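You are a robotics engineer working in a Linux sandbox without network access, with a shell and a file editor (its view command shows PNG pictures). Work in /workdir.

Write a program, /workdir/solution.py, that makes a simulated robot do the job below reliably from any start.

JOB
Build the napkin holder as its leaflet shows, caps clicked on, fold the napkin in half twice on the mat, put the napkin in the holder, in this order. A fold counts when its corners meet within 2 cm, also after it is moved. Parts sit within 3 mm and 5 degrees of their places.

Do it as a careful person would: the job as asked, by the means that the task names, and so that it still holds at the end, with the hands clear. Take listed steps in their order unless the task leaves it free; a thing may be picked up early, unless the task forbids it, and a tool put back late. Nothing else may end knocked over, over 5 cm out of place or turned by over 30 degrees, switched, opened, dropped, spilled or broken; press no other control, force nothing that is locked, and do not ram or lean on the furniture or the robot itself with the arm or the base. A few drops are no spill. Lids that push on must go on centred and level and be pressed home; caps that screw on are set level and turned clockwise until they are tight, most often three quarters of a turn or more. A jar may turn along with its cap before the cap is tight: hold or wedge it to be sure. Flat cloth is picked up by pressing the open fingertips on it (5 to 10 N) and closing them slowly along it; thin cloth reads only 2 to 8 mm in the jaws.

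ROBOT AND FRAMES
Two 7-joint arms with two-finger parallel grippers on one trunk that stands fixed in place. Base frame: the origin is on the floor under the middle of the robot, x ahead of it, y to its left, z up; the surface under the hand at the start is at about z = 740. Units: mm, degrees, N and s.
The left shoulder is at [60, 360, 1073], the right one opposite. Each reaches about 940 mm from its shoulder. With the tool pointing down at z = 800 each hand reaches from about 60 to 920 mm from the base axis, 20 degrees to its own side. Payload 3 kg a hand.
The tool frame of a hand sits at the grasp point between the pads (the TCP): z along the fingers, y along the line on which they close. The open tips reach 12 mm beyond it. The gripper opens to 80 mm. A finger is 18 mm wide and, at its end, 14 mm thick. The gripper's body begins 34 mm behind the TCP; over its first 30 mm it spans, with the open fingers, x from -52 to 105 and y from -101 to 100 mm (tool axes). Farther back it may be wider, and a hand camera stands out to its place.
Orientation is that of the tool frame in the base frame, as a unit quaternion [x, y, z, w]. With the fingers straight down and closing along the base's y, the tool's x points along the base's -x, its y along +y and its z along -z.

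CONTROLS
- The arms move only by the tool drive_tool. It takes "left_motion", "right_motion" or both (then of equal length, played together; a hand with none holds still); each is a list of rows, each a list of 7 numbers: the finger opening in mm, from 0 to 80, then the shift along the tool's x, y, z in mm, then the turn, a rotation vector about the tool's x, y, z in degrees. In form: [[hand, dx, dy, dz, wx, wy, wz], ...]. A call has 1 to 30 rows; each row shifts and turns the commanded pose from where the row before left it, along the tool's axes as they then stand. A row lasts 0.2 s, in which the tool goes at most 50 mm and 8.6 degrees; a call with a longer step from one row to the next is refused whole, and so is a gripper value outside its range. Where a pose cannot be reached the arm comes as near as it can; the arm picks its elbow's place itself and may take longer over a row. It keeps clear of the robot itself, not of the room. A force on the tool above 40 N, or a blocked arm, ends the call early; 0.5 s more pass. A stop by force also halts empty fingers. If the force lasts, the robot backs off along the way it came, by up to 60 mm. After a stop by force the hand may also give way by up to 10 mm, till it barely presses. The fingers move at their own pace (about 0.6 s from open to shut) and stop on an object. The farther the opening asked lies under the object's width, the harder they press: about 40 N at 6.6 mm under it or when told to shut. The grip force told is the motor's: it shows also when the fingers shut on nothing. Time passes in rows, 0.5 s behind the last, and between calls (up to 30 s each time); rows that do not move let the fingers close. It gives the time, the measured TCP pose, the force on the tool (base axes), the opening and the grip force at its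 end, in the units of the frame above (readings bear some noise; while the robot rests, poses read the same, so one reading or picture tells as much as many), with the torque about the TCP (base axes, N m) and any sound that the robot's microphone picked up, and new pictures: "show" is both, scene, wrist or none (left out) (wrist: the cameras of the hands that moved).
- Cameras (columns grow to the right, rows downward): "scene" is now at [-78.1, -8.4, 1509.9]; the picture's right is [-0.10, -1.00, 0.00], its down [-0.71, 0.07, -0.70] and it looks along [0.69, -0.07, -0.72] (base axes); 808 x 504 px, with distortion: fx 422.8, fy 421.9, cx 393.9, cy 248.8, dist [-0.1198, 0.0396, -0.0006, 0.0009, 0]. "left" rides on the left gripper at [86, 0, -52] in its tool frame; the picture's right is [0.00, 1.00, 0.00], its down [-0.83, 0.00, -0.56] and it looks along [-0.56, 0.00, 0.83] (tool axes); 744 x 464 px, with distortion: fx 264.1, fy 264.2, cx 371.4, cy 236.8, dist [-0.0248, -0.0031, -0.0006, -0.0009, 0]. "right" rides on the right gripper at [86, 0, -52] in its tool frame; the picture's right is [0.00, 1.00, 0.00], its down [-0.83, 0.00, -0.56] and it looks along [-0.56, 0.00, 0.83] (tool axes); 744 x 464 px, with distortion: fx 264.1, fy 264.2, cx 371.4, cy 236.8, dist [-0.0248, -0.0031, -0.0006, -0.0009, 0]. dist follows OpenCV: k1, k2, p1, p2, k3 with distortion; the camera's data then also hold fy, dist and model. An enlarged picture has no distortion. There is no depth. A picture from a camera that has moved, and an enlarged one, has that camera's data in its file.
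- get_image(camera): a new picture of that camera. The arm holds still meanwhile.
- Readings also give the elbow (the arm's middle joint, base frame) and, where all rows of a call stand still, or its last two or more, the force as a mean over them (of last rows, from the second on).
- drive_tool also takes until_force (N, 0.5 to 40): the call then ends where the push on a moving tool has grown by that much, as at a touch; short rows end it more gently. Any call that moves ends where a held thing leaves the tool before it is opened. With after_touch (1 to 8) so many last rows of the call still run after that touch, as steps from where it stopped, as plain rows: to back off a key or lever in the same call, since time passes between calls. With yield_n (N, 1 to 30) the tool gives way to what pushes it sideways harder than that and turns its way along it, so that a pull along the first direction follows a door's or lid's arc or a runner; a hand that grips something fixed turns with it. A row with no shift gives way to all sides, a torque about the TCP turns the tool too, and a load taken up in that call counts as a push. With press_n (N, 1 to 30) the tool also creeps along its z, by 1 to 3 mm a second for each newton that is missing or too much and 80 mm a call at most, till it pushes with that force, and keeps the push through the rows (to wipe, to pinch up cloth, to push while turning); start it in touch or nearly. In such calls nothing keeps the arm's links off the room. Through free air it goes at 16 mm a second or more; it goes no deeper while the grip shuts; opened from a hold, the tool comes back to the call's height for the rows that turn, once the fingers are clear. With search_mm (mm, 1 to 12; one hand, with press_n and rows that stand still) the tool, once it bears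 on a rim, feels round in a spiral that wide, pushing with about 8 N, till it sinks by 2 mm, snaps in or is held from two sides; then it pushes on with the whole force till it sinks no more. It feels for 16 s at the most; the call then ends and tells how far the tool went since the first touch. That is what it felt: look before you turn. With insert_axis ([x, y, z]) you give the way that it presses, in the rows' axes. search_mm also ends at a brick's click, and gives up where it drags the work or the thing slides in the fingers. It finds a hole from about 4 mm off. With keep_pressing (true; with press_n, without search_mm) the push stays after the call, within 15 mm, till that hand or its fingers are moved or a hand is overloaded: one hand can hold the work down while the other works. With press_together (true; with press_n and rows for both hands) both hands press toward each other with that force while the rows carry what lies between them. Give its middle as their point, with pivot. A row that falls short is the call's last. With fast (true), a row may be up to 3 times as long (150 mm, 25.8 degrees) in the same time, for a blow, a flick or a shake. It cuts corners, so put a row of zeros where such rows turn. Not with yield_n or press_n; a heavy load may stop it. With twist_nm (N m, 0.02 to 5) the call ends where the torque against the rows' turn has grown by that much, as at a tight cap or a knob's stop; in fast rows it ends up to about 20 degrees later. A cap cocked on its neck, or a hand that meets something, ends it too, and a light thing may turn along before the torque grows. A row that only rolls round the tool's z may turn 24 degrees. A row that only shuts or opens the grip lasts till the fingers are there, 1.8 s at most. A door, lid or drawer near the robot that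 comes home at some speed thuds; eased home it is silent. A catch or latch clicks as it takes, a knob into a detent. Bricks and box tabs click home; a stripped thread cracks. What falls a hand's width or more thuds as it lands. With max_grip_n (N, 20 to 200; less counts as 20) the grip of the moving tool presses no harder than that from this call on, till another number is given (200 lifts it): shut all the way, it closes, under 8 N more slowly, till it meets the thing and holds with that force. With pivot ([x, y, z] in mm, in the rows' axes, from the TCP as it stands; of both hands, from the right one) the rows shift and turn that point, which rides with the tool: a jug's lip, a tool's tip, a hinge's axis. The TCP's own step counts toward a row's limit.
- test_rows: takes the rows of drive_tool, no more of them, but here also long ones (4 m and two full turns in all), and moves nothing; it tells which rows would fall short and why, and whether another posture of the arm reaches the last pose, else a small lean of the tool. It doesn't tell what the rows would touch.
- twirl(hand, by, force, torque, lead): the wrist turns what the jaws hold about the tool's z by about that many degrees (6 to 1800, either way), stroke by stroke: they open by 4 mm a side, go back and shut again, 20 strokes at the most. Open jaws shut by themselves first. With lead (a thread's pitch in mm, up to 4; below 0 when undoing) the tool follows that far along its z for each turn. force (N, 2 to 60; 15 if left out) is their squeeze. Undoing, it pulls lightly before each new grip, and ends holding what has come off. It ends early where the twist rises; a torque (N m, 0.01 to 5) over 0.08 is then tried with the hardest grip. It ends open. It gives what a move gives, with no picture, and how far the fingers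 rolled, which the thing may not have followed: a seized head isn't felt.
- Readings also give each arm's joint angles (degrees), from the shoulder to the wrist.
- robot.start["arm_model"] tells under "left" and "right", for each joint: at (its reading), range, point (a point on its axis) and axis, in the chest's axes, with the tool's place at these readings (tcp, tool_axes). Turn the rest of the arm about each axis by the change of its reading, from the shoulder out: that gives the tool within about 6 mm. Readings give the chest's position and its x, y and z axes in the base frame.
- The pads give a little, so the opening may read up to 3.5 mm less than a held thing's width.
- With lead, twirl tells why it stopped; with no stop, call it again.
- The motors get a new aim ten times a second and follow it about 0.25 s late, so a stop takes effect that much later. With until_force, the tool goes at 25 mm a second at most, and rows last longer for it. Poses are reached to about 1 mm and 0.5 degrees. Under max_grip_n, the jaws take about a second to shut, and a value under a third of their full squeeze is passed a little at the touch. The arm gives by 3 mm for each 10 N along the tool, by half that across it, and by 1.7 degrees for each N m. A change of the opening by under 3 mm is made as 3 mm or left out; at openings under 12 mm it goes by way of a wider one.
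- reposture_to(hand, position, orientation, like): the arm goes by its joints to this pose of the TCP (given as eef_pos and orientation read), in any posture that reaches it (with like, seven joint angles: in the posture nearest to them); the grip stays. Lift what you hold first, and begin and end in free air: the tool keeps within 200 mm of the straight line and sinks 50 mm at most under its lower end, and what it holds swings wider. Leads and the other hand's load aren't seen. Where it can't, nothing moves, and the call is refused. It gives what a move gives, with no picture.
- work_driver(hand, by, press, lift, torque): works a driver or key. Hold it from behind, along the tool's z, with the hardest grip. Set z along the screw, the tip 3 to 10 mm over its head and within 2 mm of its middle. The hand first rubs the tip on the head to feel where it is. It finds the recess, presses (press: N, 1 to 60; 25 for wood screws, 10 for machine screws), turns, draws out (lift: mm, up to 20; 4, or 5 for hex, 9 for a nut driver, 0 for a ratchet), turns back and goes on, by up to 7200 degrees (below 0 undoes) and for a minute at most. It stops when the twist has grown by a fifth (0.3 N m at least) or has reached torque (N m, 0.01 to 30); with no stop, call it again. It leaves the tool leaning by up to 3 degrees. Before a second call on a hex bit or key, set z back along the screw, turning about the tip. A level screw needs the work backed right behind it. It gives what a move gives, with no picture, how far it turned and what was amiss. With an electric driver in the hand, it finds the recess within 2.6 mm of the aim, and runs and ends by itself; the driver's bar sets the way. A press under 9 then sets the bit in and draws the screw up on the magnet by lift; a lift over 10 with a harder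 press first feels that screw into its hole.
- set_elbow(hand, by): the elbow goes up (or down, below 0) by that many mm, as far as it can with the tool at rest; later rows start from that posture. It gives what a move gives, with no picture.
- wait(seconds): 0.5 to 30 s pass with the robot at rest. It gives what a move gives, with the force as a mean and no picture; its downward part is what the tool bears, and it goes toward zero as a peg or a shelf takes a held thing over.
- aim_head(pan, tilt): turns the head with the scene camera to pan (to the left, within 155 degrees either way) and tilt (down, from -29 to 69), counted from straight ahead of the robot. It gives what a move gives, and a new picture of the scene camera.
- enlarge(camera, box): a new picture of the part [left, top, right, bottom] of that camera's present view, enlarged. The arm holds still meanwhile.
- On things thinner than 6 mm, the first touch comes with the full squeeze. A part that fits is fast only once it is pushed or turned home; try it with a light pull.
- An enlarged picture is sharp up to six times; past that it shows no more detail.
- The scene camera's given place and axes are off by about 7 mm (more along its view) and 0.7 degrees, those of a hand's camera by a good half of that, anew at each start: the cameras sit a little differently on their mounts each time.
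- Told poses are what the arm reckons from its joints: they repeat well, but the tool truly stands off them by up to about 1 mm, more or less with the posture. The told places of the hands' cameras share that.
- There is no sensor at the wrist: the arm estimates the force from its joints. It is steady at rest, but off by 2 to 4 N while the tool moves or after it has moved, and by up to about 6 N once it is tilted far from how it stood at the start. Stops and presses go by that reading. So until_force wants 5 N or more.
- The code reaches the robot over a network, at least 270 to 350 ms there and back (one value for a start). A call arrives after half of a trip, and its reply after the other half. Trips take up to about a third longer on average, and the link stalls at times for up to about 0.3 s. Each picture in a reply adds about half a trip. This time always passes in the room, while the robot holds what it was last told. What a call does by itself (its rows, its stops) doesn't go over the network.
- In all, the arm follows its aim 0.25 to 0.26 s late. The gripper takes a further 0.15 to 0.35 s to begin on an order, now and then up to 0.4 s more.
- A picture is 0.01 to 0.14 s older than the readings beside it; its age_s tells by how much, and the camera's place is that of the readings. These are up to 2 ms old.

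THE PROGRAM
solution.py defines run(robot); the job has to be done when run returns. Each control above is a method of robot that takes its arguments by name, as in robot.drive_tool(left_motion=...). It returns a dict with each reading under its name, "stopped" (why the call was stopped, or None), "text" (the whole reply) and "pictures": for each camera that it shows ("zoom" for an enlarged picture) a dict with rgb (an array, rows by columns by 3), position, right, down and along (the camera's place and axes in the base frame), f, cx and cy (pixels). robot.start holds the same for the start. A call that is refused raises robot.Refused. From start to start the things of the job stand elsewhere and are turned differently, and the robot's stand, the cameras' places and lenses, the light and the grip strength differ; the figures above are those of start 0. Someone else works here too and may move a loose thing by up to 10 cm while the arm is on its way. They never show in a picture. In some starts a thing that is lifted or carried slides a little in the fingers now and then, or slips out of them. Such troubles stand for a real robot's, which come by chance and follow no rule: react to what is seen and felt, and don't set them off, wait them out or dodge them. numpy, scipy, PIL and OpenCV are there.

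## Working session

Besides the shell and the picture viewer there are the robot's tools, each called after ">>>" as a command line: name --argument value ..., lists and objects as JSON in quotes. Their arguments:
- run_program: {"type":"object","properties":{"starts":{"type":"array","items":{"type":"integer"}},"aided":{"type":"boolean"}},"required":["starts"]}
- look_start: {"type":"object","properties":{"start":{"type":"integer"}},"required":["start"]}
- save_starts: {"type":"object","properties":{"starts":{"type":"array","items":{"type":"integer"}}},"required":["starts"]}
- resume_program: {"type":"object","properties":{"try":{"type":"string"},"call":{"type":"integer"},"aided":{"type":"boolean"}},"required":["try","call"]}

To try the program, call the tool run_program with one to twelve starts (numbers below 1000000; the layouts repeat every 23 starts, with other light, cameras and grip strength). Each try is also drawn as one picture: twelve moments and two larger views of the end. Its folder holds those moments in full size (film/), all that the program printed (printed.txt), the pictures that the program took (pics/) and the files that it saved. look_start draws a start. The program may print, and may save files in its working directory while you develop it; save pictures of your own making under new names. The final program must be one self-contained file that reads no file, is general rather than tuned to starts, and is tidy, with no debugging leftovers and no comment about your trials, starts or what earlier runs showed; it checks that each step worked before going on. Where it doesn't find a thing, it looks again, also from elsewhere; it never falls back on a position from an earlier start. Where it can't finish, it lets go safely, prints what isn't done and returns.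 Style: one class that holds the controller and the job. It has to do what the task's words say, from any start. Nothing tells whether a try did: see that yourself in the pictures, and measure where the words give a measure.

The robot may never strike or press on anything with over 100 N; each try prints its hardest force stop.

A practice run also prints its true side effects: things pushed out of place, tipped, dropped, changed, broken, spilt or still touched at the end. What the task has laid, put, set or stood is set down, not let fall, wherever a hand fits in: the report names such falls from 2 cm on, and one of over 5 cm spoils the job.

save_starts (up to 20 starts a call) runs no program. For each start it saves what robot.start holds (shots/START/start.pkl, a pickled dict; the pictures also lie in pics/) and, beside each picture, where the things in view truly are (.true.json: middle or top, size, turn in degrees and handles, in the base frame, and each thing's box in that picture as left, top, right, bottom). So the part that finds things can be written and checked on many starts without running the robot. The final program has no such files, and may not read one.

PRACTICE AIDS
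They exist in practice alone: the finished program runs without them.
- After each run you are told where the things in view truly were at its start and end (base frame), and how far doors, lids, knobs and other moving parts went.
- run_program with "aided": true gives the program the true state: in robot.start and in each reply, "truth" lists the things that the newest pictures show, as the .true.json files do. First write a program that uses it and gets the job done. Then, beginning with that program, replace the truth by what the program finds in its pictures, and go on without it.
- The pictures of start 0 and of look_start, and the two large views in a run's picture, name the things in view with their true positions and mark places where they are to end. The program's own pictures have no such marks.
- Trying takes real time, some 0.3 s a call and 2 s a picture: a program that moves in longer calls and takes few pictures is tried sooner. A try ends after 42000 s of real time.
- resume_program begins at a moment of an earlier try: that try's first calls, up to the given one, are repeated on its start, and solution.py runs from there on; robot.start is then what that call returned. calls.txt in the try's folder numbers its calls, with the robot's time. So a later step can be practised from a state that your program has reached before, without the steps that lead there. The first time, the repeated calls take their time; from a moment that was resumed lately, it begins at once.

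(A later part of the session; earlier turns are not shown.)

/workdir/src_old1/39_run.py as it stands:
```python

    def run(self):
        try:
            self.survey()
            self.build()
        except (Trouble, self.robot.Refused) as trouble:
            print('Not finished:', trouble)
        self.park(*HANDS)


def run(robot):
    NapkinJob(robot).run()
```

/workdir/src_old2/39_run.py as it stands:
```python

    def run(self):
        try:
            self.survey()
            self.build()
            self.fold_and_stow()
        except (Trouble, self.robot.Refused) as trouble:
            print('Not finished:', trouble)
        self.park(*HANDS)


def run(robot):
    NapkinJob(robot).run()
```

```bash
cd /workdir; cat src/30_job.py
```

```text
# ---------------------------------------------------------------- the job

class Trouble(Exception):
    """A step didn't work."""


class Misfit(Trouble):
    """A part is still held, but doesn't sit in the fingers as it should or doesn't go in."""


class NapkinJob:
    def __init__(self, robot):
        self.robot = robot
        self.reading = dict(robot.start)
        self.grip = dict.fromkeys(HANDS, 80.0)
        self.mount = {}
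        self.cast = dict.fromkeys(HANDS + ('scene',), np.zeros(2))
        self.holder = self.leaflet = self.rack = self.fallen_cap = self.mat = self.napkin = None
        self.seated, self.capped, self.clicked = set(), set(), set()
        self.loose_panels, self.loose_caps, self.not_caps = [], [], []
        self.held, self.snaps = {}, 0
        self.folds, self.misses, self.stowed = 0, 0, False
        self.crease = self.open_side = np.zeros(3)

    # ------------------------------------------------------------ moving

    def call(self, control, **arguments):
        reply = getattr(self.robot, control)(**arguments)
        self.reading.update(reply)
        self.snaps += 'snap' in str(reply.get('heard'))
        return reply

    def pose(self, hand):
        return frame(self.reading[hand + '_eef_pos'], Rotation.from_quat(self.reading[hand + '_orientation']).as_matrix())

    def width(self, hand):
        return self.reading[hand + '_width']

    def drive(self, ways, step=40.0, opening=None, **options):
        """Moves the hands in step with each other through their lists of poses, and the jaws to `opening` meanwhile."""
        points = {hand: [way_point(hand, self.pose(hand))] for hand in ways}
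        count = 0
        for goals in zip(*ways.values()):
            legs = {hand: way_point(hand, goal) - points[hand][-1] for hand, goal in zip(ways, goals)}
            rows = 1 + int(max(max(norm(leg[:3]) / step, (abs(leg[3]) + norm(leg[4:])) / 8) for leg in legs.values()))
            for hand, leg in legs.items():
                points[hand] += [points[hand][-1] + leg * k / rows for k in range(1, rows + 1)]
            count += rows
        openings = {hand: np.linspace(self.grip[hand], self.grip[hand] if opening is None else opening, count + 1)[1:] for hand in ways}
        self.grip.update({hand: float(openings[hand][-1]) for hand in ways})
        for first in range(0, count, 30):
            motions = {hand + '_motion': motion_rows(points[hand][first:first + 31], openings[hand][first:]) for hand in ways}
            reply = self.call('drive_tool', **motions, **options)
            if reply['stopped']:
                break
        return reply

    def move(self, ways, step=40.0, tolerance=4.0, **options):
        """Like drive, but the hands have to get there. Cloth that settles in the jaws doesn't stop them."""
        for _ in range(3):
            stopped = self.drive(ways, step, **options)['stopped']
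            if stopped and (self.held or 'left the tool' not in stopped):
                raise Trouble(f'a move was stopped: {stopped}')
            misfits = np.max([[misfit(self.pose(hand), goal) for goal in way] for hand, way in ways.items()], axis=0)
            ways = {hand: way[misfits[:, 0].argmin() if stopped else -1:] for hand, way in ways.items()}
            if misfits[-1].max() < tolerance:
                return
        if np.any(misfits[-1] > (tolerance + 4, tolerance + 2)):
            raise Trouble('a hand fell short of its goal')

    def travel(self, goals, **options):
        """Takes the hands up, across and down to their goals."""
        ways = {}
        for hand, goal in goals.items():
            start = self.pose(hand)
            low = TRAVEL if norm(start[:2, 3] - goal[:2, 3]) > 30 or misfit(start, goal)[1] > 10 else 0
            ways[hand] = [raised(start, max(start[2, 3], low)), raised(goal, max(goal[2, 3], low)), goal]
        self.move(ways, **options)

    def hold_still(self, hands, rows=1, **options):
        return self.call('drive_tool', **{hand + '_motion': [[self.grip[hand]] + [0] * 6] * rows for hand in hands}, **options)

    def set_grip(self, hands, opening):
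        self.grip.update(dict.fromkeys(hands, float(opening)))
        self.hold_still(hands, 2)

    def rise(self, hands, z=HOVER):
        """Draws the hands straight up, slowly at first."""
        low = [hand for hand in hands if self.pose(hand)[2, 3] < z - 5]
        if low:
            self.move({hand: [raised(self.pose(hand), z)] for hand in low}, step=15)

    def swing_elbow(self, hand, swing):
        """Gives the arm a posture with the upper arm turned outward by about this angle; the tool ends where it is."""
        angles, pose = self.reading[hand + '_joint angles'], self.pose(hand)
        if angles[1] < 0 or not -20 < angles[2] - swing < 40:
            inward = -SIDE[hand] * bearing(pose[:3, 3] - shoulder(hand))
            like = (inward - 0.7 * swing, 35, swing, angles[3], -0.6 * swing, angles[5], twist(hand, pose) - 45 + 0.4 * swing)
            with contextlib.suppress(self.robot.Refused):
                self.call('reposture_to', hand=hand, position=self.reading[hand + '_eef_pos'],
                          orientation=self.reading[hand + '_orientation'], like=[float(angle) for angle in like])

    def park(self, *hands):
        rests = {hand: tool((480, 700 * SIDE[hand], 1020), 0) for hand in hands}
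        away = {hand: rest for hand, rest in rests.items() if misfit(self.pose(hand), rest)[0] > 20}
        if away:
            self.travel(away)
        for hand in away:
            self.swing_elbow(hand, 15)

    def make_room_for(self, hand):
        self.park(*(other for other in HANDS if other != hand))

    # ------------------------------------------------------------ looking

    def look(self, camera):
        picture = self.call('get_image', camera=camera)['pictures'][camera]
        tint = tints(picture['rgb'])
        self.cast[camera] = colour_cast(tint, self.cast[camera])
        tint[..., :2] -= self.cast[camera]
        view = dict(picture, tint=tint, smooth=cv2.GaussianBlur(np.float32(picture['rgb']), (0, 0), 0.6),
                    camera=nudged(camera_pose(picture), self.mount.get(camera, np.zeros(6))),
                    covered=np.zeros(tint.shape[:2], np.float32))
        if camera == 'scene':
            return view
        view.update(tool=self.pose(camera), opening=self.width(camera))
        view = masked(view, moved_boxes(view['tool'], grown(hand_boxes(0)[6:7], 4)))
        view['body'] = view['covered']
        return masked(view, moved_boxes(view['tool'], grown(finger_boxes(view['opening']), 4)))

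    def views(self, hand, point, yaw=0.0, heights=(930, 1060)):
        """Views of a place from above, then from higher up and from either side."""
        self.make_room_for(hand)
        for aside, z in [(0, z) for z in heights] + [(130, heights[-1]), (-130, heights[-1])]:
            place = at(point, z) + spin(yaw) @ (0.3 * (865 - z), aside, 0)
            self.travel({hand: within_reach(hand, tool(place, yaw))})
            yield self.look(hand)

    def overviews(self):
        """Views of the table from the head, with the hands out of the way."""
        self.park(*HANDS)
        for pan, tilt in ((0, 47), (-22, 50), (22, 50), (0, 60)):
            self.call('aim_head', pan=pan, tilt=tilt)
            yield self.look('scene')

    def track_holder(self, view, spans=(8, 8, 2, 0.4)):
        """The holder's pose in this view if it is about where it was, else None."""
        pose, support = track(view, holder_outline(self.seated, self.capped), self.holder, spans, tilt=0.3)
        if support < 0.72:
            return None
        self.holder = levelled(pose, TABLE)
        return frame(pose[:3, 3], self.holder[:3, :3])

    def spot_holder(self, view):
        """Takes the holder's rough place from a view that shows it anywhere."""
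        rough = find_holder(view)
        if rough is not None:
            before = 0 if self.holder is None else yaw_of(self.holder)
            self.holder = frame(rough[:3, 3], spin(before + wrap(yaw_of(rough) - before, 90)))
        return rough is not None

    def measure_holder(self, hand):
        """Looks at the holder from above; the first time, this also calibrates the hand's camera."""
        self.make_room_for(hand)
        for attempt in range(5):
            if self.holder is None or attempt in (2, 4):
                if not any(self.spot_holder(view) for view in self.overviews()):
                    break
            yaw = wrap(yaw_of(self.holder), 90)
            view = next(self.views(hand, self.holder[:3, 3], yaw, heights=(930 if attempt != 1 else 1000,)))
            if hand in self.mount and self.track_holder(view, (8, 8, 2, 2)) is not None:
                return view
            if not self.spot_holder(view):
                continue
            if hand in self.mount:
                if self.track_holder(view, (20, 20, 2, 4)) is not None:
                    return view
                continue
            mount, pose, support = calibrate(view, self.holder, holder_outline(self.seated, self.capped))
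            if support > 0.75 and norm(pose[:2, 3] - view['tool'][:2, 3]) < 180:
                self.mount[hand], self.holder = mount, levelled(pose, TABLE)
                return dict(view, camera=nudged(view['camera'], mount))
        raise Trouble("the holder isn't found")

    def built_boxes(self):
        """The holder with what is on it so far."""
        parts = [panel_box(slot_frame(side)) for side in self.seated] + [cap_box(cap_frame(k)) for k in self.capped]
        return moved_boxes(self.holder, holder_boxes() + parts)

    def obstacles(self, but=None, above=TABLE):
        """Points on everything over this height that the hands have to keep clear of."""
        boxes = self.built_boxes()
        boxes += [panel_box(pose) for _, pose in self.loose_panels if pose is not but]
        boxes += [cap_box(pose) for pose in self.loose_caps if pose is not but]
        if self.leaflet is not None:
            boxes.append(box(self.leaflet @ frame((-3, 0, 0), turn((0, 27, 0))), (0, 1), (-500, 400), (0, 200)))
        points = surface_points(boxes)
        return points[points[:, 2] > above + 1]

    def ground(self, place):
        """The point on the table or on the holder's floor at this place."""
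        return at(place, TABLE + FLOOR * (np.abs(apply(inverse(self.holder), place)[:2]).max() < BASE_HALF))

    def survey(self):
        """Finds the holder, which way its grain runs, and the leaflet that stands behind it."""
        for hand in HANDS:
            view = self.measure_holder(hand)
        if not grain_runs_along_x(view, self.holder):
            self.holder = self.holder @ frame((0, 0, 0), spin(90))
        self.see_caps()

    def see_panels(self, view):
        """Lists the panels that stand in the rack, as this view shows them."""
        view = masked(view, grown(self.built_boxes(), 3))
        found = []
        for colour in ('blue', 'white'):
            for rough in find_panels(view, colour, view['tool'][:2, 3], 260)[:5]:
                pose, support = track(view, panel_outline(), rough, (8, 3, 1, 2))
                if support > 0.85 and panel_colour(view, pose) == colour:
                    found.append((colour, levelled(pose, TABLE + RACK_FLOOR)))
        self.loose_panels = found

    def panels_in_rack(self, colour, wanted):
        """Looks till it sees so many panels of this colour in the rack, and for the rack too if need be."""
        for attempt in range(2):
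            if self.rack is None or attempt:
                near = self.holder[:2, 3] - (0, 200)
                spotted = (find_panels(masked(view, grown(self.built_boxes(), 25)), colour, near, (250, 300))
                           for view in self.overviews())
                self.rack = next((poses[0][:3, 3] for poses in spotted if poses), at(near, TABLE))
            for view in self.views('right', self.rack, heights=(910, 1000)):
                self.see_panels(view)
                panels = [pose for name, pose in self.loose_panels if name == colour]
                if len(panels) >= wanted:
                    self.rack = np.mean([pose[:3, 3] for _, pose in self.loose_panels], axis=0)
                    return panels
        return panels

    def search(self):
        """For each of several places near the holder: the place, and views of it from all round."""
        for shift in ((0, -60, 0), (0, -260, 0), (-170, -100, 0), (0, 140, 0), (170, -100, 0)):
            place = self.holder[:3, 3] + shift
            yaws = bearing(place - shoulder('right')) + vec(-70, 45, 160)
            yield place, [next(self.views('right', place, yaw, heights=(1030,))) for yaw in yaws]

    def find_stray(self, colour):
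        """The pose of a panel that is neither in the rack nor in its slots."""
        known = grown(self.built_boxes()[1:] + [panel_box(pose) for _, pose in self.loose_panels], 2)
        panels = (find_fallen_panel([masked(view, known) for view in views], colour, place) for place, views in self.search())
        return next((panel for panel in panels if panel is not None), None)

    def caps_in(self, view, middle, half, fallen=False):
        """The caps that stand on the table or on the holder's floor in this part of a view,
        and if asked those that lie on their side."""
        view = masked(view, grown(self.built_boxes()[1:], 1))
        guesses = [(cap_outline, np.eye(4), 0, 0)] + [(lying_cap_outline, ON_ITS_SIDE, yaw, 15) for yaw in range(0, 360 * fallen, 30)]
        found = []
        for rough in find_caps(view, middle, half):
            fits = []
            for outline, posture, yaw, span in guesses:
                pose, support = track(view, outline, frame(self.ground(rough), spin(yaw)), (6, 6, 0.3, span))
                fits.append((support - 0.05 * bool(span), levelled(pose, self.ground(pose[:3, 3])[2]) @ posture))
            support, pose = max(fits, key=lambda pair: pair[0])
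            if all(norm(rough[:2] - place[:2]) > 15 for place in self.not_caps):
                found.append((support + stands_out_white(view, pose), pose))
        return distinct([pose for score, pose in sorted(found, key=lambda pair: -pair[0]) if score > 1.62], 15)

    def see_caps(self):
        """Lists the loose caps, and notes where the leaflet stands."""
        middle, wanted = self.holder[:3, 3] + (130, 0, 0), 4 - len(self.capped)
        self.loose_caps = []
        for view in self.views('right', middle, heights=(950, 1040)):
            leaflet = find_leaflet(view, middle)
            self.leaflet = self.leaflet if leaflet is None else leaflet
            self.loose_caps = distinct(self.loose_caps + self.caps_in(view, middle[:2] - (50, 0), (280, 400)), 15)[:wanted]
            if len(self.loose_caps) == wanted and self.leaflet is not None:
                break
        if not self.loose_caps:
            caps = (cap for place, views in self.search() for view in views for cap in self.caps_in(view, place[:2], 240, fallen=True))
            self.loose_caps = [frame(self.ground(apply(cap, (0, 0, CAP_HIGH / 2)))) for cap in itertools.islice(caps, 1)]

    # ------------------------------------------------------------ handling parts

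    def pick(self, hand, part, locate, grasp, opening, widths):
        """Takes the part that stands at this pose. `locate(view, pose)` gives its pose in a close view,
        `grasp` is the tool's pose on the part, and `widths` what the jaws should then read."""
        self.make_room_for(hand)
        self.grip[hand] = float(opening)
        for _ in range(4):
            self.travel({hand: raised(part @ grasp, HOVER)})
            part = locate(self.look(hand), part)
            if misfit(self.pose(hand), raised(part @ grasp, HOVER))[0] < 6:
                break
        else:
            raise Trouble("the part doesn't stay where it is")
        goal = part @ grasp
        self.move({hand: [raised(goal, 822)]}, step=10, tolerance=1.5)
        self.move({hand: [goal]}, step=10, tolerance=1.5, until_force=9)
        self.take(hand, part, widths)
        self.rise([hand], 850)

    def take(self, hand, part, widths):
        """Shuts the jaws on the part at this pose, which should read between these widths."""
        opening, held = self.grip[hand], inverse(self.pose(hand)) @ part
        self.set_grip([hand], 0)
        if not widths[0] < self.width(hand) < widths[1]:
            self.set_grip([hand], opening)
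            raise Trouble('the jaws missed the part')
        self.held[hand] = held

    def set_down(self, hand):
        """Lowers the held part till it bears on the middle of the holder's floor, askew to the walls. Returns its pose."""
        self.rise([hand], TRAVEL)
        grasp = inverse(self.held[hand])
        stances = [frame((0, 0, FLOOR), spin(side + skew)) @ grasp for side in range(0, 360, 90) for skew in (-25, 25)]
        stance = min(stances, key=lambda pose: strain(hand, self.holder @ pose) + misfit(self.pose(hand), self.holder @ pose)[1] / 100)
        for _ in range(3):
            goal = self.holder @ stance
            self.travel({hand: shifted(goal, (0, 0, 100))})
            if self.track_holder(self.look(hand), (8, 8, 2, 2)) is None:
                self.measure_holder(hand)
            if misfit(goal, self.holder @ stance)[0] < 10:
                break
        self.move({hand: [shifted(goal, (0, 0, 45))]}, step=15)
        self.drive({hand: [shifted(goal, (0, 0, -8))]}, step=3, until_force=10)
        return goal @ self.held[hand]

    def line_up(self, hand, shape, above, locate_held=None):
        """Brings the held part to the pose `above` on the holder, by pictures that show both.
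        Returns the holder's pose as the last picture shows it."""
        hover = 30
        for _ in range(10):
            self.travel({hand: shifted(self.holder @ above, (0, 0, hover)) @ inverse(self.held[hand])}, step=40 if hover else 12)
            view = self.look(hand)
            if locate_held:
                self.held[hand] = inverse(view['tool']) @ locate_held(view, view['tool'] @ self.held[hand])
            view = masked(view, grown([shape(view['tool'] @ self.held[hand])], 1))
            holder = self.track_holder(view) if hover else self.track_holder(view, (2.5, 2.5, 1, 0.2))
            if holder is None:
                self.rise([hand], TRAVEL)
                self.measure_holder(hand)
                hover = 30
            elif hover:
                hover = 0
            else:
                return holder
        raise Misfit("the part can't be lined up with the holder")

    def settle(self, hand, goal, tolerance):
        """Corrects the tool till it stands this close to the goal, sideways."""
        for _ in range(6):
            if norm(self.pose(hand)[:2, 3] - goal[:2, 3]) < tolerance:
                break
            self.drive({hand: [goal]}, step=10)

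    def loosen(self, hand, opening):
        """Takes the load off the tool, then opens the jaws."""
        for _ in range(4):
            push = self.reading[hand + '_contact_force'][2]
            if push < 5:
                break
            self.drive({hand: [shifted(self.pose(hand), (0, 0, 0.3 * push))]}, step=2)
        self.set_grip([hand], opening)
        del self.held[hand]

    def let_go(self, hand):
        self.loosen(hand, self.width(hand) + 14)
        self.rise([hand], 850)

    def free_hands(self):
        """Sets down whatever the hands still hold, and lifts them clear."""
        for hand in list(self.held):
            try:
                if self.width(hand) > 3:
                    self.set_down(hand)
                    self.let_go(hand)
            except Trouble as trouble:
                print(trouble)
        self.held.clear()
        holding = list(filter(self.holds_cloth, HANDS))
        if holding:
            self.drive({hand: [raised(self.pose(hand), TABLE + 24)] for hand in holding}, step=12, until_force=10)
            self.set_grip(holding, 36)
        self.rise(HANDS, TRAVEL)

    def persist(self, step, done, tries):
        """Repeats a step till it is done."""
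        for _ in range(tries):
            if done():
                return
            try:
                step()
            except (Trouble, self.robot.Refused) as trouble:
                print(trouble)
                self.free_hands()
        if not done():
            raise Trouble('a step failed again and again')
```

```bash
cd /workdir; cat src/32_build.py
```

```text
    # ------------------------------------------------------------ building the holder

    def plan_panel(self, panels, sides):
        """The hand, panel, grasp and seat that leave the most room."""
        options = []
        for panel in panels:
            obstacles = self.obstacles(but=panel, above=panel[2, 3])
            for hand, lean in itertools.product(HANDS, (0, 12, -12)):
                grasp = tool((-19, 0, 32), 0, lean)

                def cost(pose):
                    effort = strain(hand, pose @ grasp)
                    return effort + crowding(pose @ grasp, 16, obstacles) / 10 if effort < np.inf else effort
                source = min((panel @ end for end in ENDS), key=cost)
                side, seat = min(((side, slot_frame(side) @ end) for side in sides for end in ENDS),
                                 key=lambda pair: cost(self.holder @ pair[1]))
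                total = cost(source) + cost(self.holder @ seat) + abs(lean) / 2
                options.append((total, hand, source, grasp, side, seat))
        total, *best = min(options, key=lambda option: option[0])
        if total == np.inf:
            raise Trouble('no panel can be brought to its slots')
        return best

    def slot_in(self, hand, seat):
        """Rolls the panel so that one bottom edge leads, slides that edge into both slots, rights the panel and
        lowers it. The loose holder gives way to the panel and so lines up with it."""
        inward = np.sign(apply(inverse(self.holder @ seat), shoulder(hand))[1])
        edge = frame((0, inward * PANEL_THICK / 2, 0))

        def entering(along, aside, depth, roll):
            lead = frame((along, inward * aside, POST_TOP - FLOOR - depth), turn((-inward * roll, 0, 0)))
            return seat @ lead @ inverse(edge)

        def locate_held(view, pose):
            pose, support = track(dict(view, covered=view['body']), panel_outline(whole=True), pose, (1.2, 0.8, 1, 0.4), tilt=0.4)
            if support < 0.55:
                raise Misfit('the panel has shifted in the fingers')
            return pose

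        above = entering(0, 0.8, -9, 15)
        holder = self.line_up(hand, panel_box, above, locate_held)
        grasp = inverse(self.held[hand])
        self.settle(hand, holder @ above @ grasp, 0.7)
        stages = [(0, 0.8, -2, 15), (0, 0.8, 2.2, 15), (3, 0.8, 2.6, 15), (3, 0.8, 2.6, 15), (-3, 0.8, 3, 15), (-3, 0.8, 3, 15),
                  (-1.5, 3, 3.6, 15), (-1.5, 5, 4.2, 15), (-1.5, 5, 4.5, 10), (-1.5, 4.5, 7, 4), (-1.5, 4.5, 12, 0)]
        self.move({hand: [holder @ entering(*stage) @ grasp for stage in stages]}, step=1.5, tolerance=10)
        home = (holder @ seat @ grasp)[2, 3]
        self.drive({hand: [raised(self.pose(hand), home - 1.5)]}, step=4, until_force=10)
        if self.pose(hand)[2, 3] > home + 2:
            raise Misfit("the panel doesn't go into its slots")

    def regrip_panel(self, hand, grasp):
        """Stands the held panel on the holder's floor, which levels it, and takes it anew."""
        self.held[hand] = inverse(grasp)
        panel = self.set_down(hand)
        self.loosen(hand, 14)
        self.move({hand: [panel @ grasp]}, step=3)
        view = self.look(hand)
        panel, support = track(dict(view, covered=view['body']), panel_outline(whole=True), panel, (10, 2, 0.5, 1))
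        panel = levelled(panel, TABLE + FLOOR)
        if support > 0.55:
            self.move({hand: [panel @ grasp]}, step=3, tolerance=1.5)
        self.take(hand, panel, (3, 8))
        self.rise([hand], 850)

    def plan_stray(self, panel):
        """The hand, the panel's pose and the grasp with which to take a fallen panel:
        by its faces if it still stands on edge, else by its long edges near one end."""
        obstacles, options = self.obstacles(above=apply(panel, [(-PANEL_HALF, 0, 0), (PANEL_HALF, 0, 0)])[:, 2].min()), []
        grasps = [(0, 18, tool((-x, 0, 32), 0)) for x in (19, 50, -20)]
        grasps += [(5, 54, tool((x, face * 9.5, PANEL_HIGH / 2), 180, 90, -90 * face)) for x in (80, 60, 40) for face in (1, -1)]
        for hand, end, (effort, opening, grasp) in itertools.product(HANDS, ENDS, grasps):
            pose = panel @ end @ grasp
            lean = norm(yaw_and_lean(pose)[1])
            if lean < 50:
                effort += (lean / 20) ** 2 + strain(hand, pose) + crowding(pose, opening, obstacles) / 3
                options.append((effort, hand, panel @ end, grasp, opening))
        effort, *best = min(options, key=lambda option: option[0], default=(np.inf,))
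        if effort == np.inf:
            raise Trouble("the hands can't get at the fallen panel")
        return best

    def hand_over(self, giver, taker):
        """Passes a panel that one hand holds by its long edges to the other hand, which takes it by its faces."""
        given = inverse(self.held[giver])
        grasp = tool((given[0, 3] - 100, 0, 32), 0)
        stances = [frame((x, 0, 930), spin(yaw) @ turn((45 * np.sign(given[1, 3]), 0, 0))) for x in (480, 540) for yaw in range(0, 360, 20)]
        panel = min((pose for pose in stances if SIDE[giver] * (pose @ given)[1, 2] < -0.6),
                    key=lambda pose: strain(giver, pose @ given) + strain(taker, pose @ grasp))
        self.grip[taker] = 36.0
        self.travel({giver: panel @ given}, step=25)
        self.travel({taker: panel @ grasp @ frame((0, 0, -170))})
        self.move({taker: [panel @ grasp @ frame((0, 0, -40))]}, step=20)
        self.move({taker: [panel @ grasp]}, step=8, until_force=12)
        self.take(taker, panel, (3, 8))
        self.set_grip([giver], 60)
        del self.held[giver]
        self.move({giver: [self.pose(giver) @ frame((0, 0, -170))]}, step=15)
        self.park(giver)

    def stand_up(self, panel):
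        """Takes a fallen panel and stands it on the holder's floor, unless it stands already. Returns its pose."""
        ground = self.ground(panel[:3, 3])
        if panel[2, 2] > 0.996 and abs(panel[2, 3] - ground[2]) < 5:
            return levelled(panel, ground[2])
        hand, panel, grasp, opening = self.plan_stray(panel)
        flat, goal = opening > PANEL_HIGH, panel @ grasp
        self.make_room_for(hand)
        self.grip[hand] = float(opening)
        self.travel({hand: goal @ frame((0, 0, -70))})
        self.move({hand: [goal @ frame((0, 0, -20))]}, step=10, tolerance=2)
        self.drive({hand: [goal @ frame((0, 0, 3 * flat))]}, step=2, until_force=7)
        self.take(hand, panel, (35, 42) if flat else (3, 8))
        self.rise([hand], TRAVEL)
        if flat:
            giver, hand = sorted(HANDS, key=lambda other: other != hand)
            self.hand_over(giver, hand)
        panel = self.set_down(hand)
        self.let_go(hand)
        return panel

    def fit_panel(self, colour, sides):
        def locate(view, pose):
            found, support = track(view, panel_outline(), pose, (6, 4, 0.5, 1.5))
            if support < 0.8 or panel_colour(view, found) != colour:
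                raise Trouble(f"the {colour} panel isn't where it was")
            return levelled(found, pose[2, 3])

        self.measure_holder('right')
        panels = self.panels_in_rack(colour, len(sides))
        stray = self.find_stray(colour) if len(panels) < len(sides) else None
        if stray is not None:
            panels = [self.stand_up(stray)]
        if not panels:
            raise Trouble(f'no {colour} panel is found')
        hand, source, grasp, side, seat = self.plan_panel(panels, sides)
        self.pick(hand, source, locate, grasp, 18, (3, 8))
        for attempt in itertools.count():
            try:
                self.slot_in(hand, seat)
                break
            except Misfit:
                if attempt == 3:
                    raise
                self.regrip_panel(hand, grasp)
        self.let_go(hand)
        self.seated.add(side)

    def plan_cap(self):
        """The hand, cap, grasp, corner and seat to go on with. Caps that are hard to get at go first, and so do the
        near posts. The seat is None if the cap has to go by way of the holder's floor, for another hand or grasp."""
        styles = list(itertools.product(HANDS, (0, 12, -12, 18, -18, 24, -24), (0, 3)))

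        def ways_at(place, obstacles):
            ways, obstacles = {}, obstacles[norm(obstacles - place) < 260]
            for hand, lean, higher in styles:
                grasp = tool((0, 0, 14.3 + abs(lean) / 9 + higher), 0, lean)
                poses = (frame(place, spin(yaw)) for yaw in range(-180, 180, 10))
                efforts = [(strain(hand, pose @ grasp) + abs(twist(hand, pose @ grasp) - 45) / 200, pose) for pose in poses]
                cost, pose = cheapest(efforts, lambda pose: crowding(pose @ grasp, 34, obstacles), enough=36)
                if pose is not None:
                    ways[hand, lean, higher] = (cost + abs(lean) / 8 + higher / 2, pose, grasp)
            return ways

        picks = [ways_at(cap[:3, 3], self.obstacles(but=cap, above=cap[2, 3])) for cap in self.loose_caps]
        options = []
        for corner in set(range(4)) - self.capped:
            post = (self.holder @ cap_frame(corner))[:3, 3]
            for placing, (effort, seat, _) in ways_at(post, self.obstacles(above=TABLE + PEG_TOP)).items():
                for ways in filter(None, picks):
                    hardness = min(20, *(way[0] for way in ways.values()))
                    options += [(cost + effort + 80 * (taking != placing) + 0.03 * post[0] - 1.5 * hardness,
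                                 taking[0], source, grasp, corner, inverse(self.holder) @ seat if taking == placing else None)
                                for taking, (cost, source, grasp) in ways.items()]
        if not options:
            raise Trouble('no cap can be brought to a post')
        return min(options, key=lambda option: option[0])[1:]

    def locate_cap(self, view, pose):
        """The cap's pose in a close view, which also tells whether it has fallen over."""
        middle = apply(pose, (0, 0, CAP_HIGH / 2))
        caps = self.caps_in(view, middle[:2], 30, fallen=True)
        if not caps:
            self.not_caps.append(middle)
            raise Trouble("the cap isn't where it was")
        cap = min(caps, key=lambda cap: norm(cap[:3, 3] - pose[:3, 3]))
        if cap[:3, 2] @ pose[:3, 2] < 0.9:
            self.fallen_cap = cap if cap[2, 2] < 0.5 else None
            raise Trouble("the cap isn't turned as it seemed to be")
        return cap if cap[2, 2] < 0.5 else frame(cap[:3, 3], pose[:3, :3])

    def stand_cap_up(self):
        """Takes the fallen cap with the fingers leaning toward its open end, leans them the other way and sets it down
        in front of the holder, where it tips onto its rim. They can lean farther where that lifts the camera."""
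        cap, self.fallen_cap = self.fallen_cap, None
        lying, options = cap @ inverse(ON_ITS_SIDE), []
        self.loose_caps = [other for other in self.loose_caps if norm(other[:2, 3] - lying[:2, 3]) > 15]
        obstacles = self.obstacles(above=lying[2, 3])
        for hand, (yaw, most, back) in itertools.product(HANDS, ((0, 44, 28), (180, 28, 44))):
            for lean in range(most, -30, -8):
                pose = lying @ tool((-4.5, 0, CAP_RADIUS), yaw, lean, 180) @ frame((0, 0, -3.5 - abs(lean) / 8))
                options.append((strain(hand, pose) + crowding(pose, 34, obstacles) + ((90 - lean - back) / 12) ** 2, hand, pose, yaw, back))
        cost, hand, pose, yaw, back = min(options, key=lambda option: option[0])
        if cost == np.inf:
            raise Trouble("the hands can't get at the fallen cap")
        self.pick(hand, cap, self.locate_cap, inverse(cap) @ pose, 34, (17, 24))
        place, obstacles = vec(max(self.holder[0, 3] - 215, TABLE_FRONT + 45), self.holder[1, 3], TABLE + 18), self.obstacles()
        goal = min((tool(place, yaw + toward, back, toward) for toward in range(0, 360, 20)),
                   key=lambda pose: strain(hand, pose) + crowding(pose, 36, obstacles))
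        self.travel({hand: shifted(goal, (0, 0, 25))})
        self.drive({hand: [shifted(goal, (0, 0, -6))]}, step=3, until_force=8)
        self.let_go(hand)

    def fit_cap(self):
        if self.fallen_cap is not None:
            return self.stand_cap_up()
        self.measure_holder('right')
        self.see_caps()
        if not self.loose_caps:
            self.not_caps.clear()
        hand, source, grasp, corner, seat = self.plan_cap()
        self.pick(hand, source, self.locate_cap, grasp, 34, (17, 24))
        self.held[hand][1, 3] = 0
        if seat is None:
            return self.free_hands()
        snaps = self.snaps
        self.set_on_peg(hand, seat)
        self.let_go(hand)
        self.capped.add(corner)
        if self.snaps > snaps:
            self.clicked.add(corner)

    def set_on_peg(self, hand, seat):
        """Lowers the held cap over the peg with a light push. If it bears on the peg's top, it feels round in a spiral."""
        above, grasp = seat @ frame((0, 0, 13)), inverse(self.held[hand])
        for _ in range(3):
            holder = self.line_up(hand, cap_box, above)
            self.settle(hand, holder @ above @ grasp, 0.7)
            home = (holder @ seat @ grasp)[2, 3]
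            for radius in (2.5, 4.5, None):
                self.drive({hand: [raised(self.pose(hand), home - 1.5)]}, step=1.5, until_force=7)
                touch = self.pose(hand)
                if touch[2, 3] < home + 3.5:
                    return
                if radius:
                    turns = np.arange(0, radius, 0.09)
                    self.drive({hand: [shifted(touch, heading(400 * t) * t - (0, 0, 1.8)) for t in turns]}, step=5)
            self.rise([hand], 850)
        raise Misfit("the cap doesn't go over its peg")

    def click_on(self):
        """Presses on the top of a cap that sits on its peg, with the shut fingertips, till it clicks."""
        corner, snaps = min(self.capped - self.clicked), self.snaps
        hand = min(HANDS, key=lambda hand: norm((self.holder @ cap_frame(corner))[:3, 3] - shoulder(hand)) + 60 * SIDE[hand])
        self.make_room_for(hand)
        self.grip[hand] = 0.0
        for force in (27, 35, 37):
            top = apply(self.holder @ cap_frame(corner), (0, 0, CAP_HIGH))
            obstacles = self.obstacles(above=top[2])
            poses = (leaning(hand, top, yaw) @ frame((0, 0, -12)) for yaw in range(-180, 180, 30))
            touching = min(poses, key=lambda pose: norm(yaw_and_lean(pose)[1]) + strain(hand, pose) + crowding(pose, 0, obstacles))
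            self.travel({hand: shifted(touching, (0, 0, 30))})
            if self.track_holder(self.look(hand)) is None or norm(apply(self.holder @ cap_frame(corner), (0, 0, CAP_HIGH)) - top) > 5:
                self.measure_holder(hand)
                continue
            touching = shifted(touching, apply(self.holder @ cap_frame(corner), (0, 0, CAP_HIGH)) - top)
            push = unit(touching[:3, 2] + (0, 0, -1))
            self.move({hand: [shifted(touching, (0, 0, 8))]}, step=8, tolerance=1.5)
            self.drive({hand: [touching, shifted(touching, push * (0.5 * force + 1))]}, step=1.2, until_force=force)
            self.rise([hand], 850)
            if self.snaps > snaps:
                return self.clicked.add(corner)
        raise Trouble("the cap doesn't click on")

    def build(self):
        for colour, sides in (('blue', {1, 3}), ('white', {0, 2})):
            self.persist(lambda: self.fit_panel(colour, sides - self.seated), lambda: sides <= self.seated, 12)
        self.persist(lambda: self.click_on() if self.capped - self.clicked else self.fit_cap(), lambda: len(self.clicked) == 4, 24)
```

```bash
cd /workdir; cat src/34_napkin.py src/39_run.py
```

```text
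    # ------------------------------------------------------------ the napkin

    def see_napkin(self):
        """Measures the napkin's corners from above, and the first time also the mat."""
        for attempt in range(2):
            if self.napkin is None or attempt:
                spotted = (find_napkin(masked(view, grown(self.built_boxes(), 15)), (600, 200), (340, 480)) for view in self.overviews())
                self.napkin = next((found[0] for found in spotted if found), self.napkin)
            if self.napkin is None:
                break
            middle = self.napkin.mean(0)
            for view in self.views('left', middle - (40, 0, 0), heights=(1070,)):
                view = masked(view, grown(self.built_boxes(), 3))
                self.mat = find_mat(view) if self.mat is None else self.mat
                found = find_napkin(view, middle[:2], 330)
                if found and self.mat is not None:
                    self.napkin = found[0]
                    return found[1]
        raise Trouble("the napkin isn't found")

    def sheets(self):
        """For each way to face the napkin: a frame in its middle with y along a mid line, and its half sizes."""
        for k in range(4):
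            a, b, c, d = np.roll(self.napkin, k, 0)
            along, across = (b + c - a - d) / 2, (c + d - a - b) / 2
            yield frame(self.napkin.mean(0), spin(bearing(across) - 90)), norm(along) / 2, norm(across) / 2

    def insets_on(self, sheet, insets):
        """How far inside the sheet's sides each hand takes it."""
        return {hand: insets[0] if SIDE[hand] * sheet[:3, 1] @ self.open_side > 0.7 else insets[1] for hand in HANDS}

    def grip_on(self, sheet, width, insets=HOLDING):
        """The frame between the hands on the sheet's y axis, and half their distance."""
        left, right = (width - inset for inset in self.insets_on(sheet, insets).values())
        return sheet @ frame((0, (left - right) / 2, 0)), (left + right) / 2

    def room_for_cloth(self, outline):
        """How far an outline on the table keeps from the holder and from the table's rim."""
        points = (outline + (np.roll(outline, -1, 0) - outline) * np.linspace(0, 1, 7)[:-1, None, None]).reshape(-1, 3)
        holder = np.abs(apply(inverse(self.holder), points)[:, :2]).max(1).min() - BASE_HALF
        return min(holder, outline[:, 0].min() - TABLE_FRONT, self.mat[1, 3] + MAT_HALF + 100 - outline[:, 1].max())

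    def plan_press(self, hand, spots, motions, obstacles):
        """The cost and pose for a hand to press on one of these spots, the first being best, and follow the motions."""
        options = []
        for (rank, spot), lean, yaw in itertools.product(enumerate(spots), (0, 10, 20, 28), range(-180, 180, 30)):
            pose = tool(at(spot, TABLE + 14 + 0.4 * lean), yaw, lean, bearing(spot - shoulder(hand)))
            effort = max(strain(hand, motion @ pose) for motion in (motions[0], motions[-1]))
            options.append((rank + lean / 5 + effort / 5 + abs(twist(hand, motions[len(motions) // 2] @ pose)) / 100, pose))
        return cheapest(options, lambda pose: max(crowding(motion @ pose, 20, obstacles) + strain(hand, motion @ pose) / 50
                                                  for motion in motions), enough=4)

    def plan_pinch(self):
        """Where to pinch the next crease, and how to slide the napkin first if the hands can't get at it.
        Returns one of the sheets, and the hands' ways for sliding or None."""
        obstacles, options = self.obstacles(), []
        room = min(self.room_for_cloth(self.napkin), 12) - 2
        for sheet, length, width in self.sheets():
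            for angle in range(-100, 101, 10):
                yaw = wrap(yaw_of(sheet) + angle)
                if width > 1.5 * length or abs(yaw) > 45:
                    continue
                for dx, dy in itertools.product(range(-300, 61, 20), range(-120, 121, 20)):
                    distance = pair_distance(frame(sheet[:3, 3] + (dx, dy, 0), spin(yaw)), width - HOLDING[1])
                    effort = 3 + abs(angle) / 15 + np.hypot(dx, dy) / 60 + (max(0, distance - 735) / 15) ** 2
                    if distance < (765 if any((angle, dx, dy)) else 785):
                        options.append(((yaw / 25) ** 2 + effort * any((angle, dx, dy)),
                                        dict(sheet=sheet, length=length, width=width, angle=angle, shift=vec(dx, dy, 0))))

        def extra_cost(option):
            sheet, length, width = option['sheet'], option['length'], option['width']
            motions = slide(sheet[:3, 3], option['shift'], option['angle'])
            grip, half = self.grip_on(sheet, width)
            cost = pair_cost(hand_pair(motions[-1] @ grip, half, 13), 50, obstacles)
            if cost == np.inf or not (option['angle'] or option['shift'].any()):
                return cost
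            if any(self.room_for_cloth(apply(motion, self.napkin)) < room for motion in motions):
                return np.inf
            option['ways'] = {}
            for hand in HANDS:
                if self.folds:
                    end = np.sign(sheet[1, 0]) * SIDE[hand]
                    spots = [(end * (length - inset), 0, 0) for inset in (30, 55)]
                else:
                    spots = [(back - length, SIDE[hand] * (width - inset), 0) for back in (25, 65) for inset in (25, 55, 85)]
                effort, pose = self.plan_press(hand, apply(sheet, spots), motions, obstacles)
                if pose is None:
                    return np.inf
                cost, option['ways'][hand] = cost + effort, [motion @ pose for motion in motions]
            return cost + max(arms_cost(dict(zip(HANDS, poses))) for poses in zip(*option['ways'].values()))

        _, option = cheapest(options, extra_cost, enough=6)
        if option is None:
            corner, middle = min(self.napkin, key=lambda corner: corner[0]), self.napkin.mean(0)
            motions = slide(middle, vec(min(380 - corner[0], -20), np.clip(self.mat[1, 3] + 30 - middle[1], -80, 80), 0), 0)
            _, pose = self.plan_press('left', [corner + 40 * unit(middle - corner)], motions, obstacles)
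            if pose is None or corner[0] < 340:
                raise Trouble("the hands can't get at the napkin")
            return None, {'left': [motion @ pose for motion in motions]}
        return (option['sheet'], option['length'], option['width']), option.get('ways')

    def hover_over_napkin(self, poses, opening):
        """Brings the hands over these poses. Returns whether the napkin still lies where it was measured."""
        self.grip = dict.fromkeys(HANDS, float(opening))
        if len(poses) > 1:
            apart = poses['left'][:3, 3] - poses['right'][:3, 3]
            spread = unit(apart) * max(0, 150 - norm(apart) / 2)
            self.travel({hand: within_reach(hand, raised(shifted(pose, SIDE[hand] * spread), TRAVEL)) for hand, pose in poses.items()})
            for hand in HANDS:
                self.swing_elbow(hand, 50)
            self.move({hand: [raised(pose, HOVER + 15)] for hand, pose in poses.items()})
        else:
            self.travel({hand: raised(pose, HOVER + 15) for hand, pose in poses.items()})
        others = {hand: moved_boxes(self.pose(other), hand_boxes(opening)) for hand, other in zip(HANDS, HANDS[::-1])}
        return all(napkin_lies_at(masked(self.look(hand), grown(self.built_boxes() + others[hand], 5)), self.napkin) for hand in poses)

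    def drag(self, ways):
        """Slides the napkin with the fingertips pressed on it."""
        if not self.hover_over_napkin({hand: way[0] for hand, way in ways.items()}, 20):
            return
        self.move({hand: [shifted(way[0], (0, 0, 25)), shifted(way[0], (0, 0, 3))] for hand, way in ways.items()}, step=20)
        self.hold_still(ways, 5, press_n=4)
        self.drive({hand: [raised(pose, self.pose(hand)[2, 3]) for pose in way[1:]] for hand, way in ways.items()}, step=20, press_n=4)
        motion = ways['left'][-1] @ inverse(ways['left'][0])
        self.napkin = apply(motion, self.napkin)
        self.crease, self.open_side = motion[:3, :3] @ self.crease, motion[:3, :3] @ self.open_side
        self.rise(HANDS, 860)

    def plan_stow(self, half):
        """Where to release the napkin in the holder, to which side of the hands it is to lie, and their path."""
        obstacles, options = self.obstacles(above=TABLE + FLOOR + 9), []
        square = frame(at(self.holder[:3, 3], TABLE + FLOOR), spin(wrap(yaw_of(self.holder), 90)))
        for way, aside, lowest in itertools.product((1, -1), range(-8, 9, 4), range(16, 53, 4)):
            release = square @ frame((-way * 70, aside, 0))
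            path = [(ahead, max(height, lowest)) for ahead, height in HOLDER_PATH]
            options.append((lowest + (max(0, pair_distance(release, half) - 740) / 15) ** 2, (release, way, path)))
        _, option = cheapest(options, lambda option: path_cost(*option, half, obstacles), enough=40)
        if option is None:
            raise Trouble("the hands can't reach into the holder")
        return option

    def plan_lay(self, half):
        """Where on the mat to release the folded napkin, and to which side of the hands it is to lie."""
        obstacles, options = self.obstacles(), []
        for way, yaw in itertools.product((1, -1), range(-50, 51, 10)):
            later = (yaw / 30) ** 2 + 100 * (way < 0) if self.folds else ((abs(yaw) - 25) / 9) ** 2 + 100 * (way > 0)
            for x, y in itertools.product(range(-130, 131, 10), repeat=2):
                release = frame(apply(self.mat, (x, y, 0)), spin(yaw)) @ frame((-way * sum(SPAN) / 2, 0, 0))
                overhang = np.abs(apply(inverse(self.mat), cloth_outline(release, way, half))[:, :2]).max() - MAT_HALF
                distance = pair_distance(release, half)
                if overhang < 25 and (distance < 790 or not self.folds):
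                    cost = (max(0, overhang + 8) / 6) ** 2 + (max(0, distance - 740) / 15) ** 2 + distance / 200
                    cost += (max(0, pair_distance(release, half, way * MAT_PATH[0][0]) - 760) / 40) ** 2
                    options.append((later + cost, (release, way)))

        def extra_cost(option):
            room = self.room_for_cloth(cloth_outline(*option, half, MAT_PATH[0][0]))
            if room < 12:
                return np.inf
            return path_cost(*option, MAT_PATH, half, obstacles) + (max(0, 35 - room) / 10) ** 2

        _, option = cheapest(options, extra_cost, enough=30)
        if option is None:
            raise Trouble('there is no room on the mat')
        return option

    def move_pair(self, stations, half, hands=HANDS, **options):
        """Takes the hands through stations of (frame on the table, ahead, height)."""
        pairs = [hand_pair(grip, half, height, ahead) for grip, ahead, height in stations]
        self.move({hand: [pair[hand] for pair in pairs] for hand in hands}, **options)

    def fit_to_edges(self, grip, half, insets, ends, trust=False):
        """Corrects the hands' places by a close look from each at the napkin's side under the fingers and at its
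        ends, which should lie so far ahead. With `trust`, half of these edges may be unclear."""
        self.move_pair([(grip, 0, 50)], half, step=20)
        places = []
        for hand, inset in self.insets_on(grip, insets).items():
            view, place = masked(self.look(hand), grown(self.built_boxes(), 2)), grip @ frame((0, SIDE[hand] * half, 0))
            sides = [edge_offset(view, place @ frame((-np.sign(end) * 29, SIDE[hand] * inset, 0), spin(90 * SIDE[hand])), 19) for end in ends]
            beyond = [edge_offset(view, place @ frame((end, SIDE[hand] * (inset - 26), 0), spin(180 * (end < 0))), 18) for end in ends]
            if (sides + beyond).count(None) > trust * len(ends):
                raise Trouble("the napkin's edge isn't where it was")
            ahead = np.mean([np.sign(end) * offset for end, offset in zip(ends, beyond)]) if None not in beyond else 0
            places.append(apply(place, (ahead, SIDE[hand] * min(side or 0 for side in sides), 0)))
        left, right = places
        return frame((left + right) / 2, spin(bearing(left - right) - 90)), norm(left - right) / 2

    def press_on(self, grip, half):
        self.move_pair([(grip, 0, 20)], half, step=20, tolerance=2.5)
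        self.move_pair([(grip, 0, 16)], half, step=5, tolerance=2.5)
        self.hold_still(HANDS, 4, press_n=7, keep_pressing=True)

    def gather(self, hands, opening):
        """Moves the jaws slowly to this opening while the fingertips press on the cloth."""
        for _ in range(3):
            ramps = {hand: np.linspace(self.grip[hand], opening, 1 + max(1, round(abs(self.grip[hand] - opening) / 4.2))) for hand in hands}
            count = max(map(len, ramps.values()))
            rows = {hand + '_motion': [[float(w)] + [0] * 6 for w in np.pad(ramp, (2, count + 1 - len(ramp)), 'edge')] for hand, ramp in ramps.items()}
            stopped = self.call('drive_tool', **rows, press_n=7, keep_pressing=True)['stopped']
            self.grip.update({hand: float(np.clip(self.width(hand), opening, 80) if stopped else opening) for hand in hands})
            if not stopped:
                return
        raise Trouble("the jaws don't gather the cloth")

    def pinch_one_layer(self, grip, half):
        """Raises a ridge along the open napkin's mid line with both hands, and takes it."""
        self.press_on(grip, half)
        self.gather(HANDS, 26)
        self.gather(HANDS, 0)
        if min(map(self.width, HANDS)) < 1:
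            self.gather(HANDS, 50)
            raise Trouble("the jaws don't hold the napkin")
        return grip, half

    def pinch_two_layers(self, grip, half):
        """Raises a ridge along the folded napkin's mid line, from its open side first, so that the lower layer has
        begun to rise on the closed side too. Each hand takes the ridge anew by its faces, which keeps the layers even."""
        holding = self.grip_on(grip, half, np.subtract(HOLDING, GATHERING))
        self.press_on(grip, half)
        for hand in self.open_side_first(grip):
            self.gather([hand], 26)
            if hand == self.open_side_first(grip)[0] and room_under_arch(self.look(hand)) < 8:
                self.gather([hand], 50)
                raise Trouble("the napkin's lower layer doesn't rise")
            self.gather([hand], 16)
            self.move_pair([(grip, 0, 24)], half, [hand], step=8)
            self.set_grip([hand], 30)
            if not self.clamp([hand], *holding, 18, self.holds_four_layers):
                self.move_pair([(holding[0], 0, 21)], holding[1], step=4)
                self.set_grip(HANDS, 30)
                self.press_on(*holding)
                self.gather(HANDS, 72)
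                raise Trouble("the ridge doesn't hold all the layers")
        return holding

    def clamp(self, hands, grip, half, height, holds):
        """Lowers the open jaws round a ridge or crease, clear of the table, shuts them slowly on its faces and
        lifts it a little. Returns whether they hold it as they should and keep it; if not, they open again."""
        wide = int(self.grip[hands[0]])
        self.move_pair([(grip, 0, 23)], half, hands, step=8)
        self.move_pair([(grip, 0, height)], half, hands, step=4)
        rows = [[opening] + [0] * 6 for opening in (*range(wide - 6, 11, -6), 2, 2, 2)]
        self.call('drive_tool', **{hand + '_motion': rows for hand in hands})
        self.grip.update(dict.fromkeys(hands, 2.0))
        taken = {hand: self.width(hand) for hand in hands}
        if all(map(holds, hands)):
            self.move_pair([(grip, 0, 36)], half, hands, step=8)
            if all(holds(hand) and self.width(hand) > taken[hand] - 0.9 for hand in hands):
                return True
            self.move_pair([(grip, 0, 21)], half, hands, step=4)
        self.set_grip(hands, wide)
        return False

    def holds_four_layers(self, hand):
        """Whether the jaws read four layers. Where these are joined by a fold, the jaws may squeeze them flat instead."""
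        if self.pose(hand)[:3, 0] @ self.open_side > 0:
            return 3.6 < self.width(hand) < 7
        return 3.3 < self.width(hand) < 7 or self.reading[hand + '_finger_force'] > 25

    def holds_cloth(self, hand):
        return self.grip[hand] < 3 and self.width(hand) > 1 and self.reading[hand + '_finger_force'] > 1.2

    def open_side_first(self, grip):
        return sorted(HANDS, key=lambda hand: -SIDE[hand] * grip[:3, 1] @ self.open_side)

    def take_crease(self):
        """Takes the last crease, which bulges up from the mat, with both hands. After many misses, any hold will do."""
        self.see_napkin()
        sheet, length, width = max((s for s in self.sheets() if s[0][0, 0] > 0), key=lambda s: abs(s[0][:3, 0] @ self.crease))
        way = -np.sign(sheet[:3, 0] @ self.crease)
        grip, half = self.grip_on(sheet @ frame((-way * (length - CREASE_DEPTH), 0, 0)), width)
        in_place = self.hover_over_napkin(hand_pair(grip, half, 0), 42)
        grip, half = self.fit_to_edges(grip, half, HOLDING, [-way * CREASE_DEPTH], trust=in_place)
        for height in (18, 16.5, 18):
            if self.clamp(HANDS, grip, half, height, self.holds_four_layers if self.folds == 2 and self.misses < 7 else self.holds_cloth):
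                return grip, half
            self.misses += 1
        raise Trouble("the jaws don't hold all the layers")

    def lay_cloth(self, grip, half, release, way, path):
        """Lifts the held napkin till it hangs free, carries it over, lays it down along the path and opens the jaws."""
        stations = [(release, way * ahead, height) for ahead, height in path]
        height = 255 if self.folds == 2 else 205
        self.move_pair([(grip, 0, 110), (grip, 0, height)], half, step=15, tolerance=6)
        start = release @ frame((stations[0][1], 0, 0))
        motions = slide(grip[:3, 3], at(start[:3, 3] - grip[:3, 3], 0), wrap(yaw_of(start) - yaw_of(grip)))
        self.move_pair([(motion @ grip, 0, height) for motion in motions[1:]] + stations[:1], half, step=18)
        self.hold_still(HANDS, 3)
        if not all(map(self.holds_cloth, HANDS)):
            raise Trouble('the napkin has slipped from the jaws')
        self.move_pair([station for station in stations[1:] if abs(station[1]) > 25], half, step=12)
        self.move_pair([station for station in stations[1:] if abs(station[1]) <= 25], half, step=6)
        self.set_grip(HANDS, 12)
        self.move_pair([(release, 0, path[-1][1] + 24)], half, step=5, opening=30)
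        self.open_side = release[:3, :3] @ grip[:3, :3].T @ self.open_side
        self.napkin, self.crease = cloth_outline(release, way, half), -way * release[:3, 0]

    def fold(self):
        insets, pinch = (GATHERING, self.pinch_two_layers) if self.folds else (HOLDING, self.pinch_one_layer)
        for _ in range(6):
            self.see_napkin()
            chosen, ways = self.plan_pinch()
            if ways:
                self.drag(ways)
                continue
            sheet, length, width = chosen
            if self.hover_over_napkin(hand_pair(*self.grip_on(sheet, width, insets), 0), 50):
                break
        else:
            raise Trouble("the napkin can't be brought within reach")
        release, way = self.plan_lay(self.grip_on(sheet, width)[1])
        grip, half = pinch(*self.fit_to_edges(*self.grip_on(sheet, width, insets), insets, (-length, length), trust=True))
        self.lay_cloth(grip, half, release, way, MAT_PATH)
        self.folds += 1
        if self.folds == 1:
            self.open_side = -self.crease
        self.rise(HANDS, 870)

    def lies_folded(self):
        """Whether the napkin's outline is a clean rectangle of the size that its folds should give it."""
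        return self.see_napkin() > 0.85 and has_sides(self.napkin, NAPKIN / 2, NAPKIN / self.folds)

    def lay_again(self):
        """Lifts an untidy fold by its crease, which lets the layers hang straight, and lays it on the mat anew."""
        grip, half = self.take_crease()
        self.lay_cloth(grip, half, *self.plan_lay(half), MAT_PATH)
        self.rise(HANDS, 870)

    def stow(self):
        """Takes the folded napkin by its last crease and lays it into the holder."""
        self.measure_holder('right')
        grip, half = self.take_crease()
        self.lay_cloth(grip, half, *self.plan_stow(half))
        self.stowed = True
        self.rise(HANDS, 870)

    def fold_and_stow(self):
        for folds in (1, 2):
            self.persist(self.fold, lambda: self.folds == folds, 10)
            self.persist(self.lay_again, self.lies_folded, 3)
        self.persist(self.stow, lambda: self.stowed, 5)

    # ------------------------------------------------------------ the whole job

    def left_to_do(self):
        counts = ((4 - len(self.seated), 'panel(s) to slot in'), (4 - len(self.clicked), 'cap(s) to click on'),
                  (2 - self.folds, 'fold(s) to make'), (1 - self.stowed, 'napkin to lay in the holder'))
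        return ', '.join(f'{count} {what}' for count, what in counts if count)

    def run(self):
        try:
            self.persist(self.survey, lambda: len(self.mount) == 2, 3)
            self.build()
            self.fold_and_stow()
        except (Trouble, self.robot.Refused) as trouble:
            print(trouble)
        try:
            self.free_hands()
            self.park(*HANDS)
        except (Trouble, self.robot.Refused) as trouble:
            print(trouble)
        print(f'Not done: {self.left_to_do()}.' if self.left_to_do() else 'Done.')


def run(robot):
    NapkinJob(robot).run()
```

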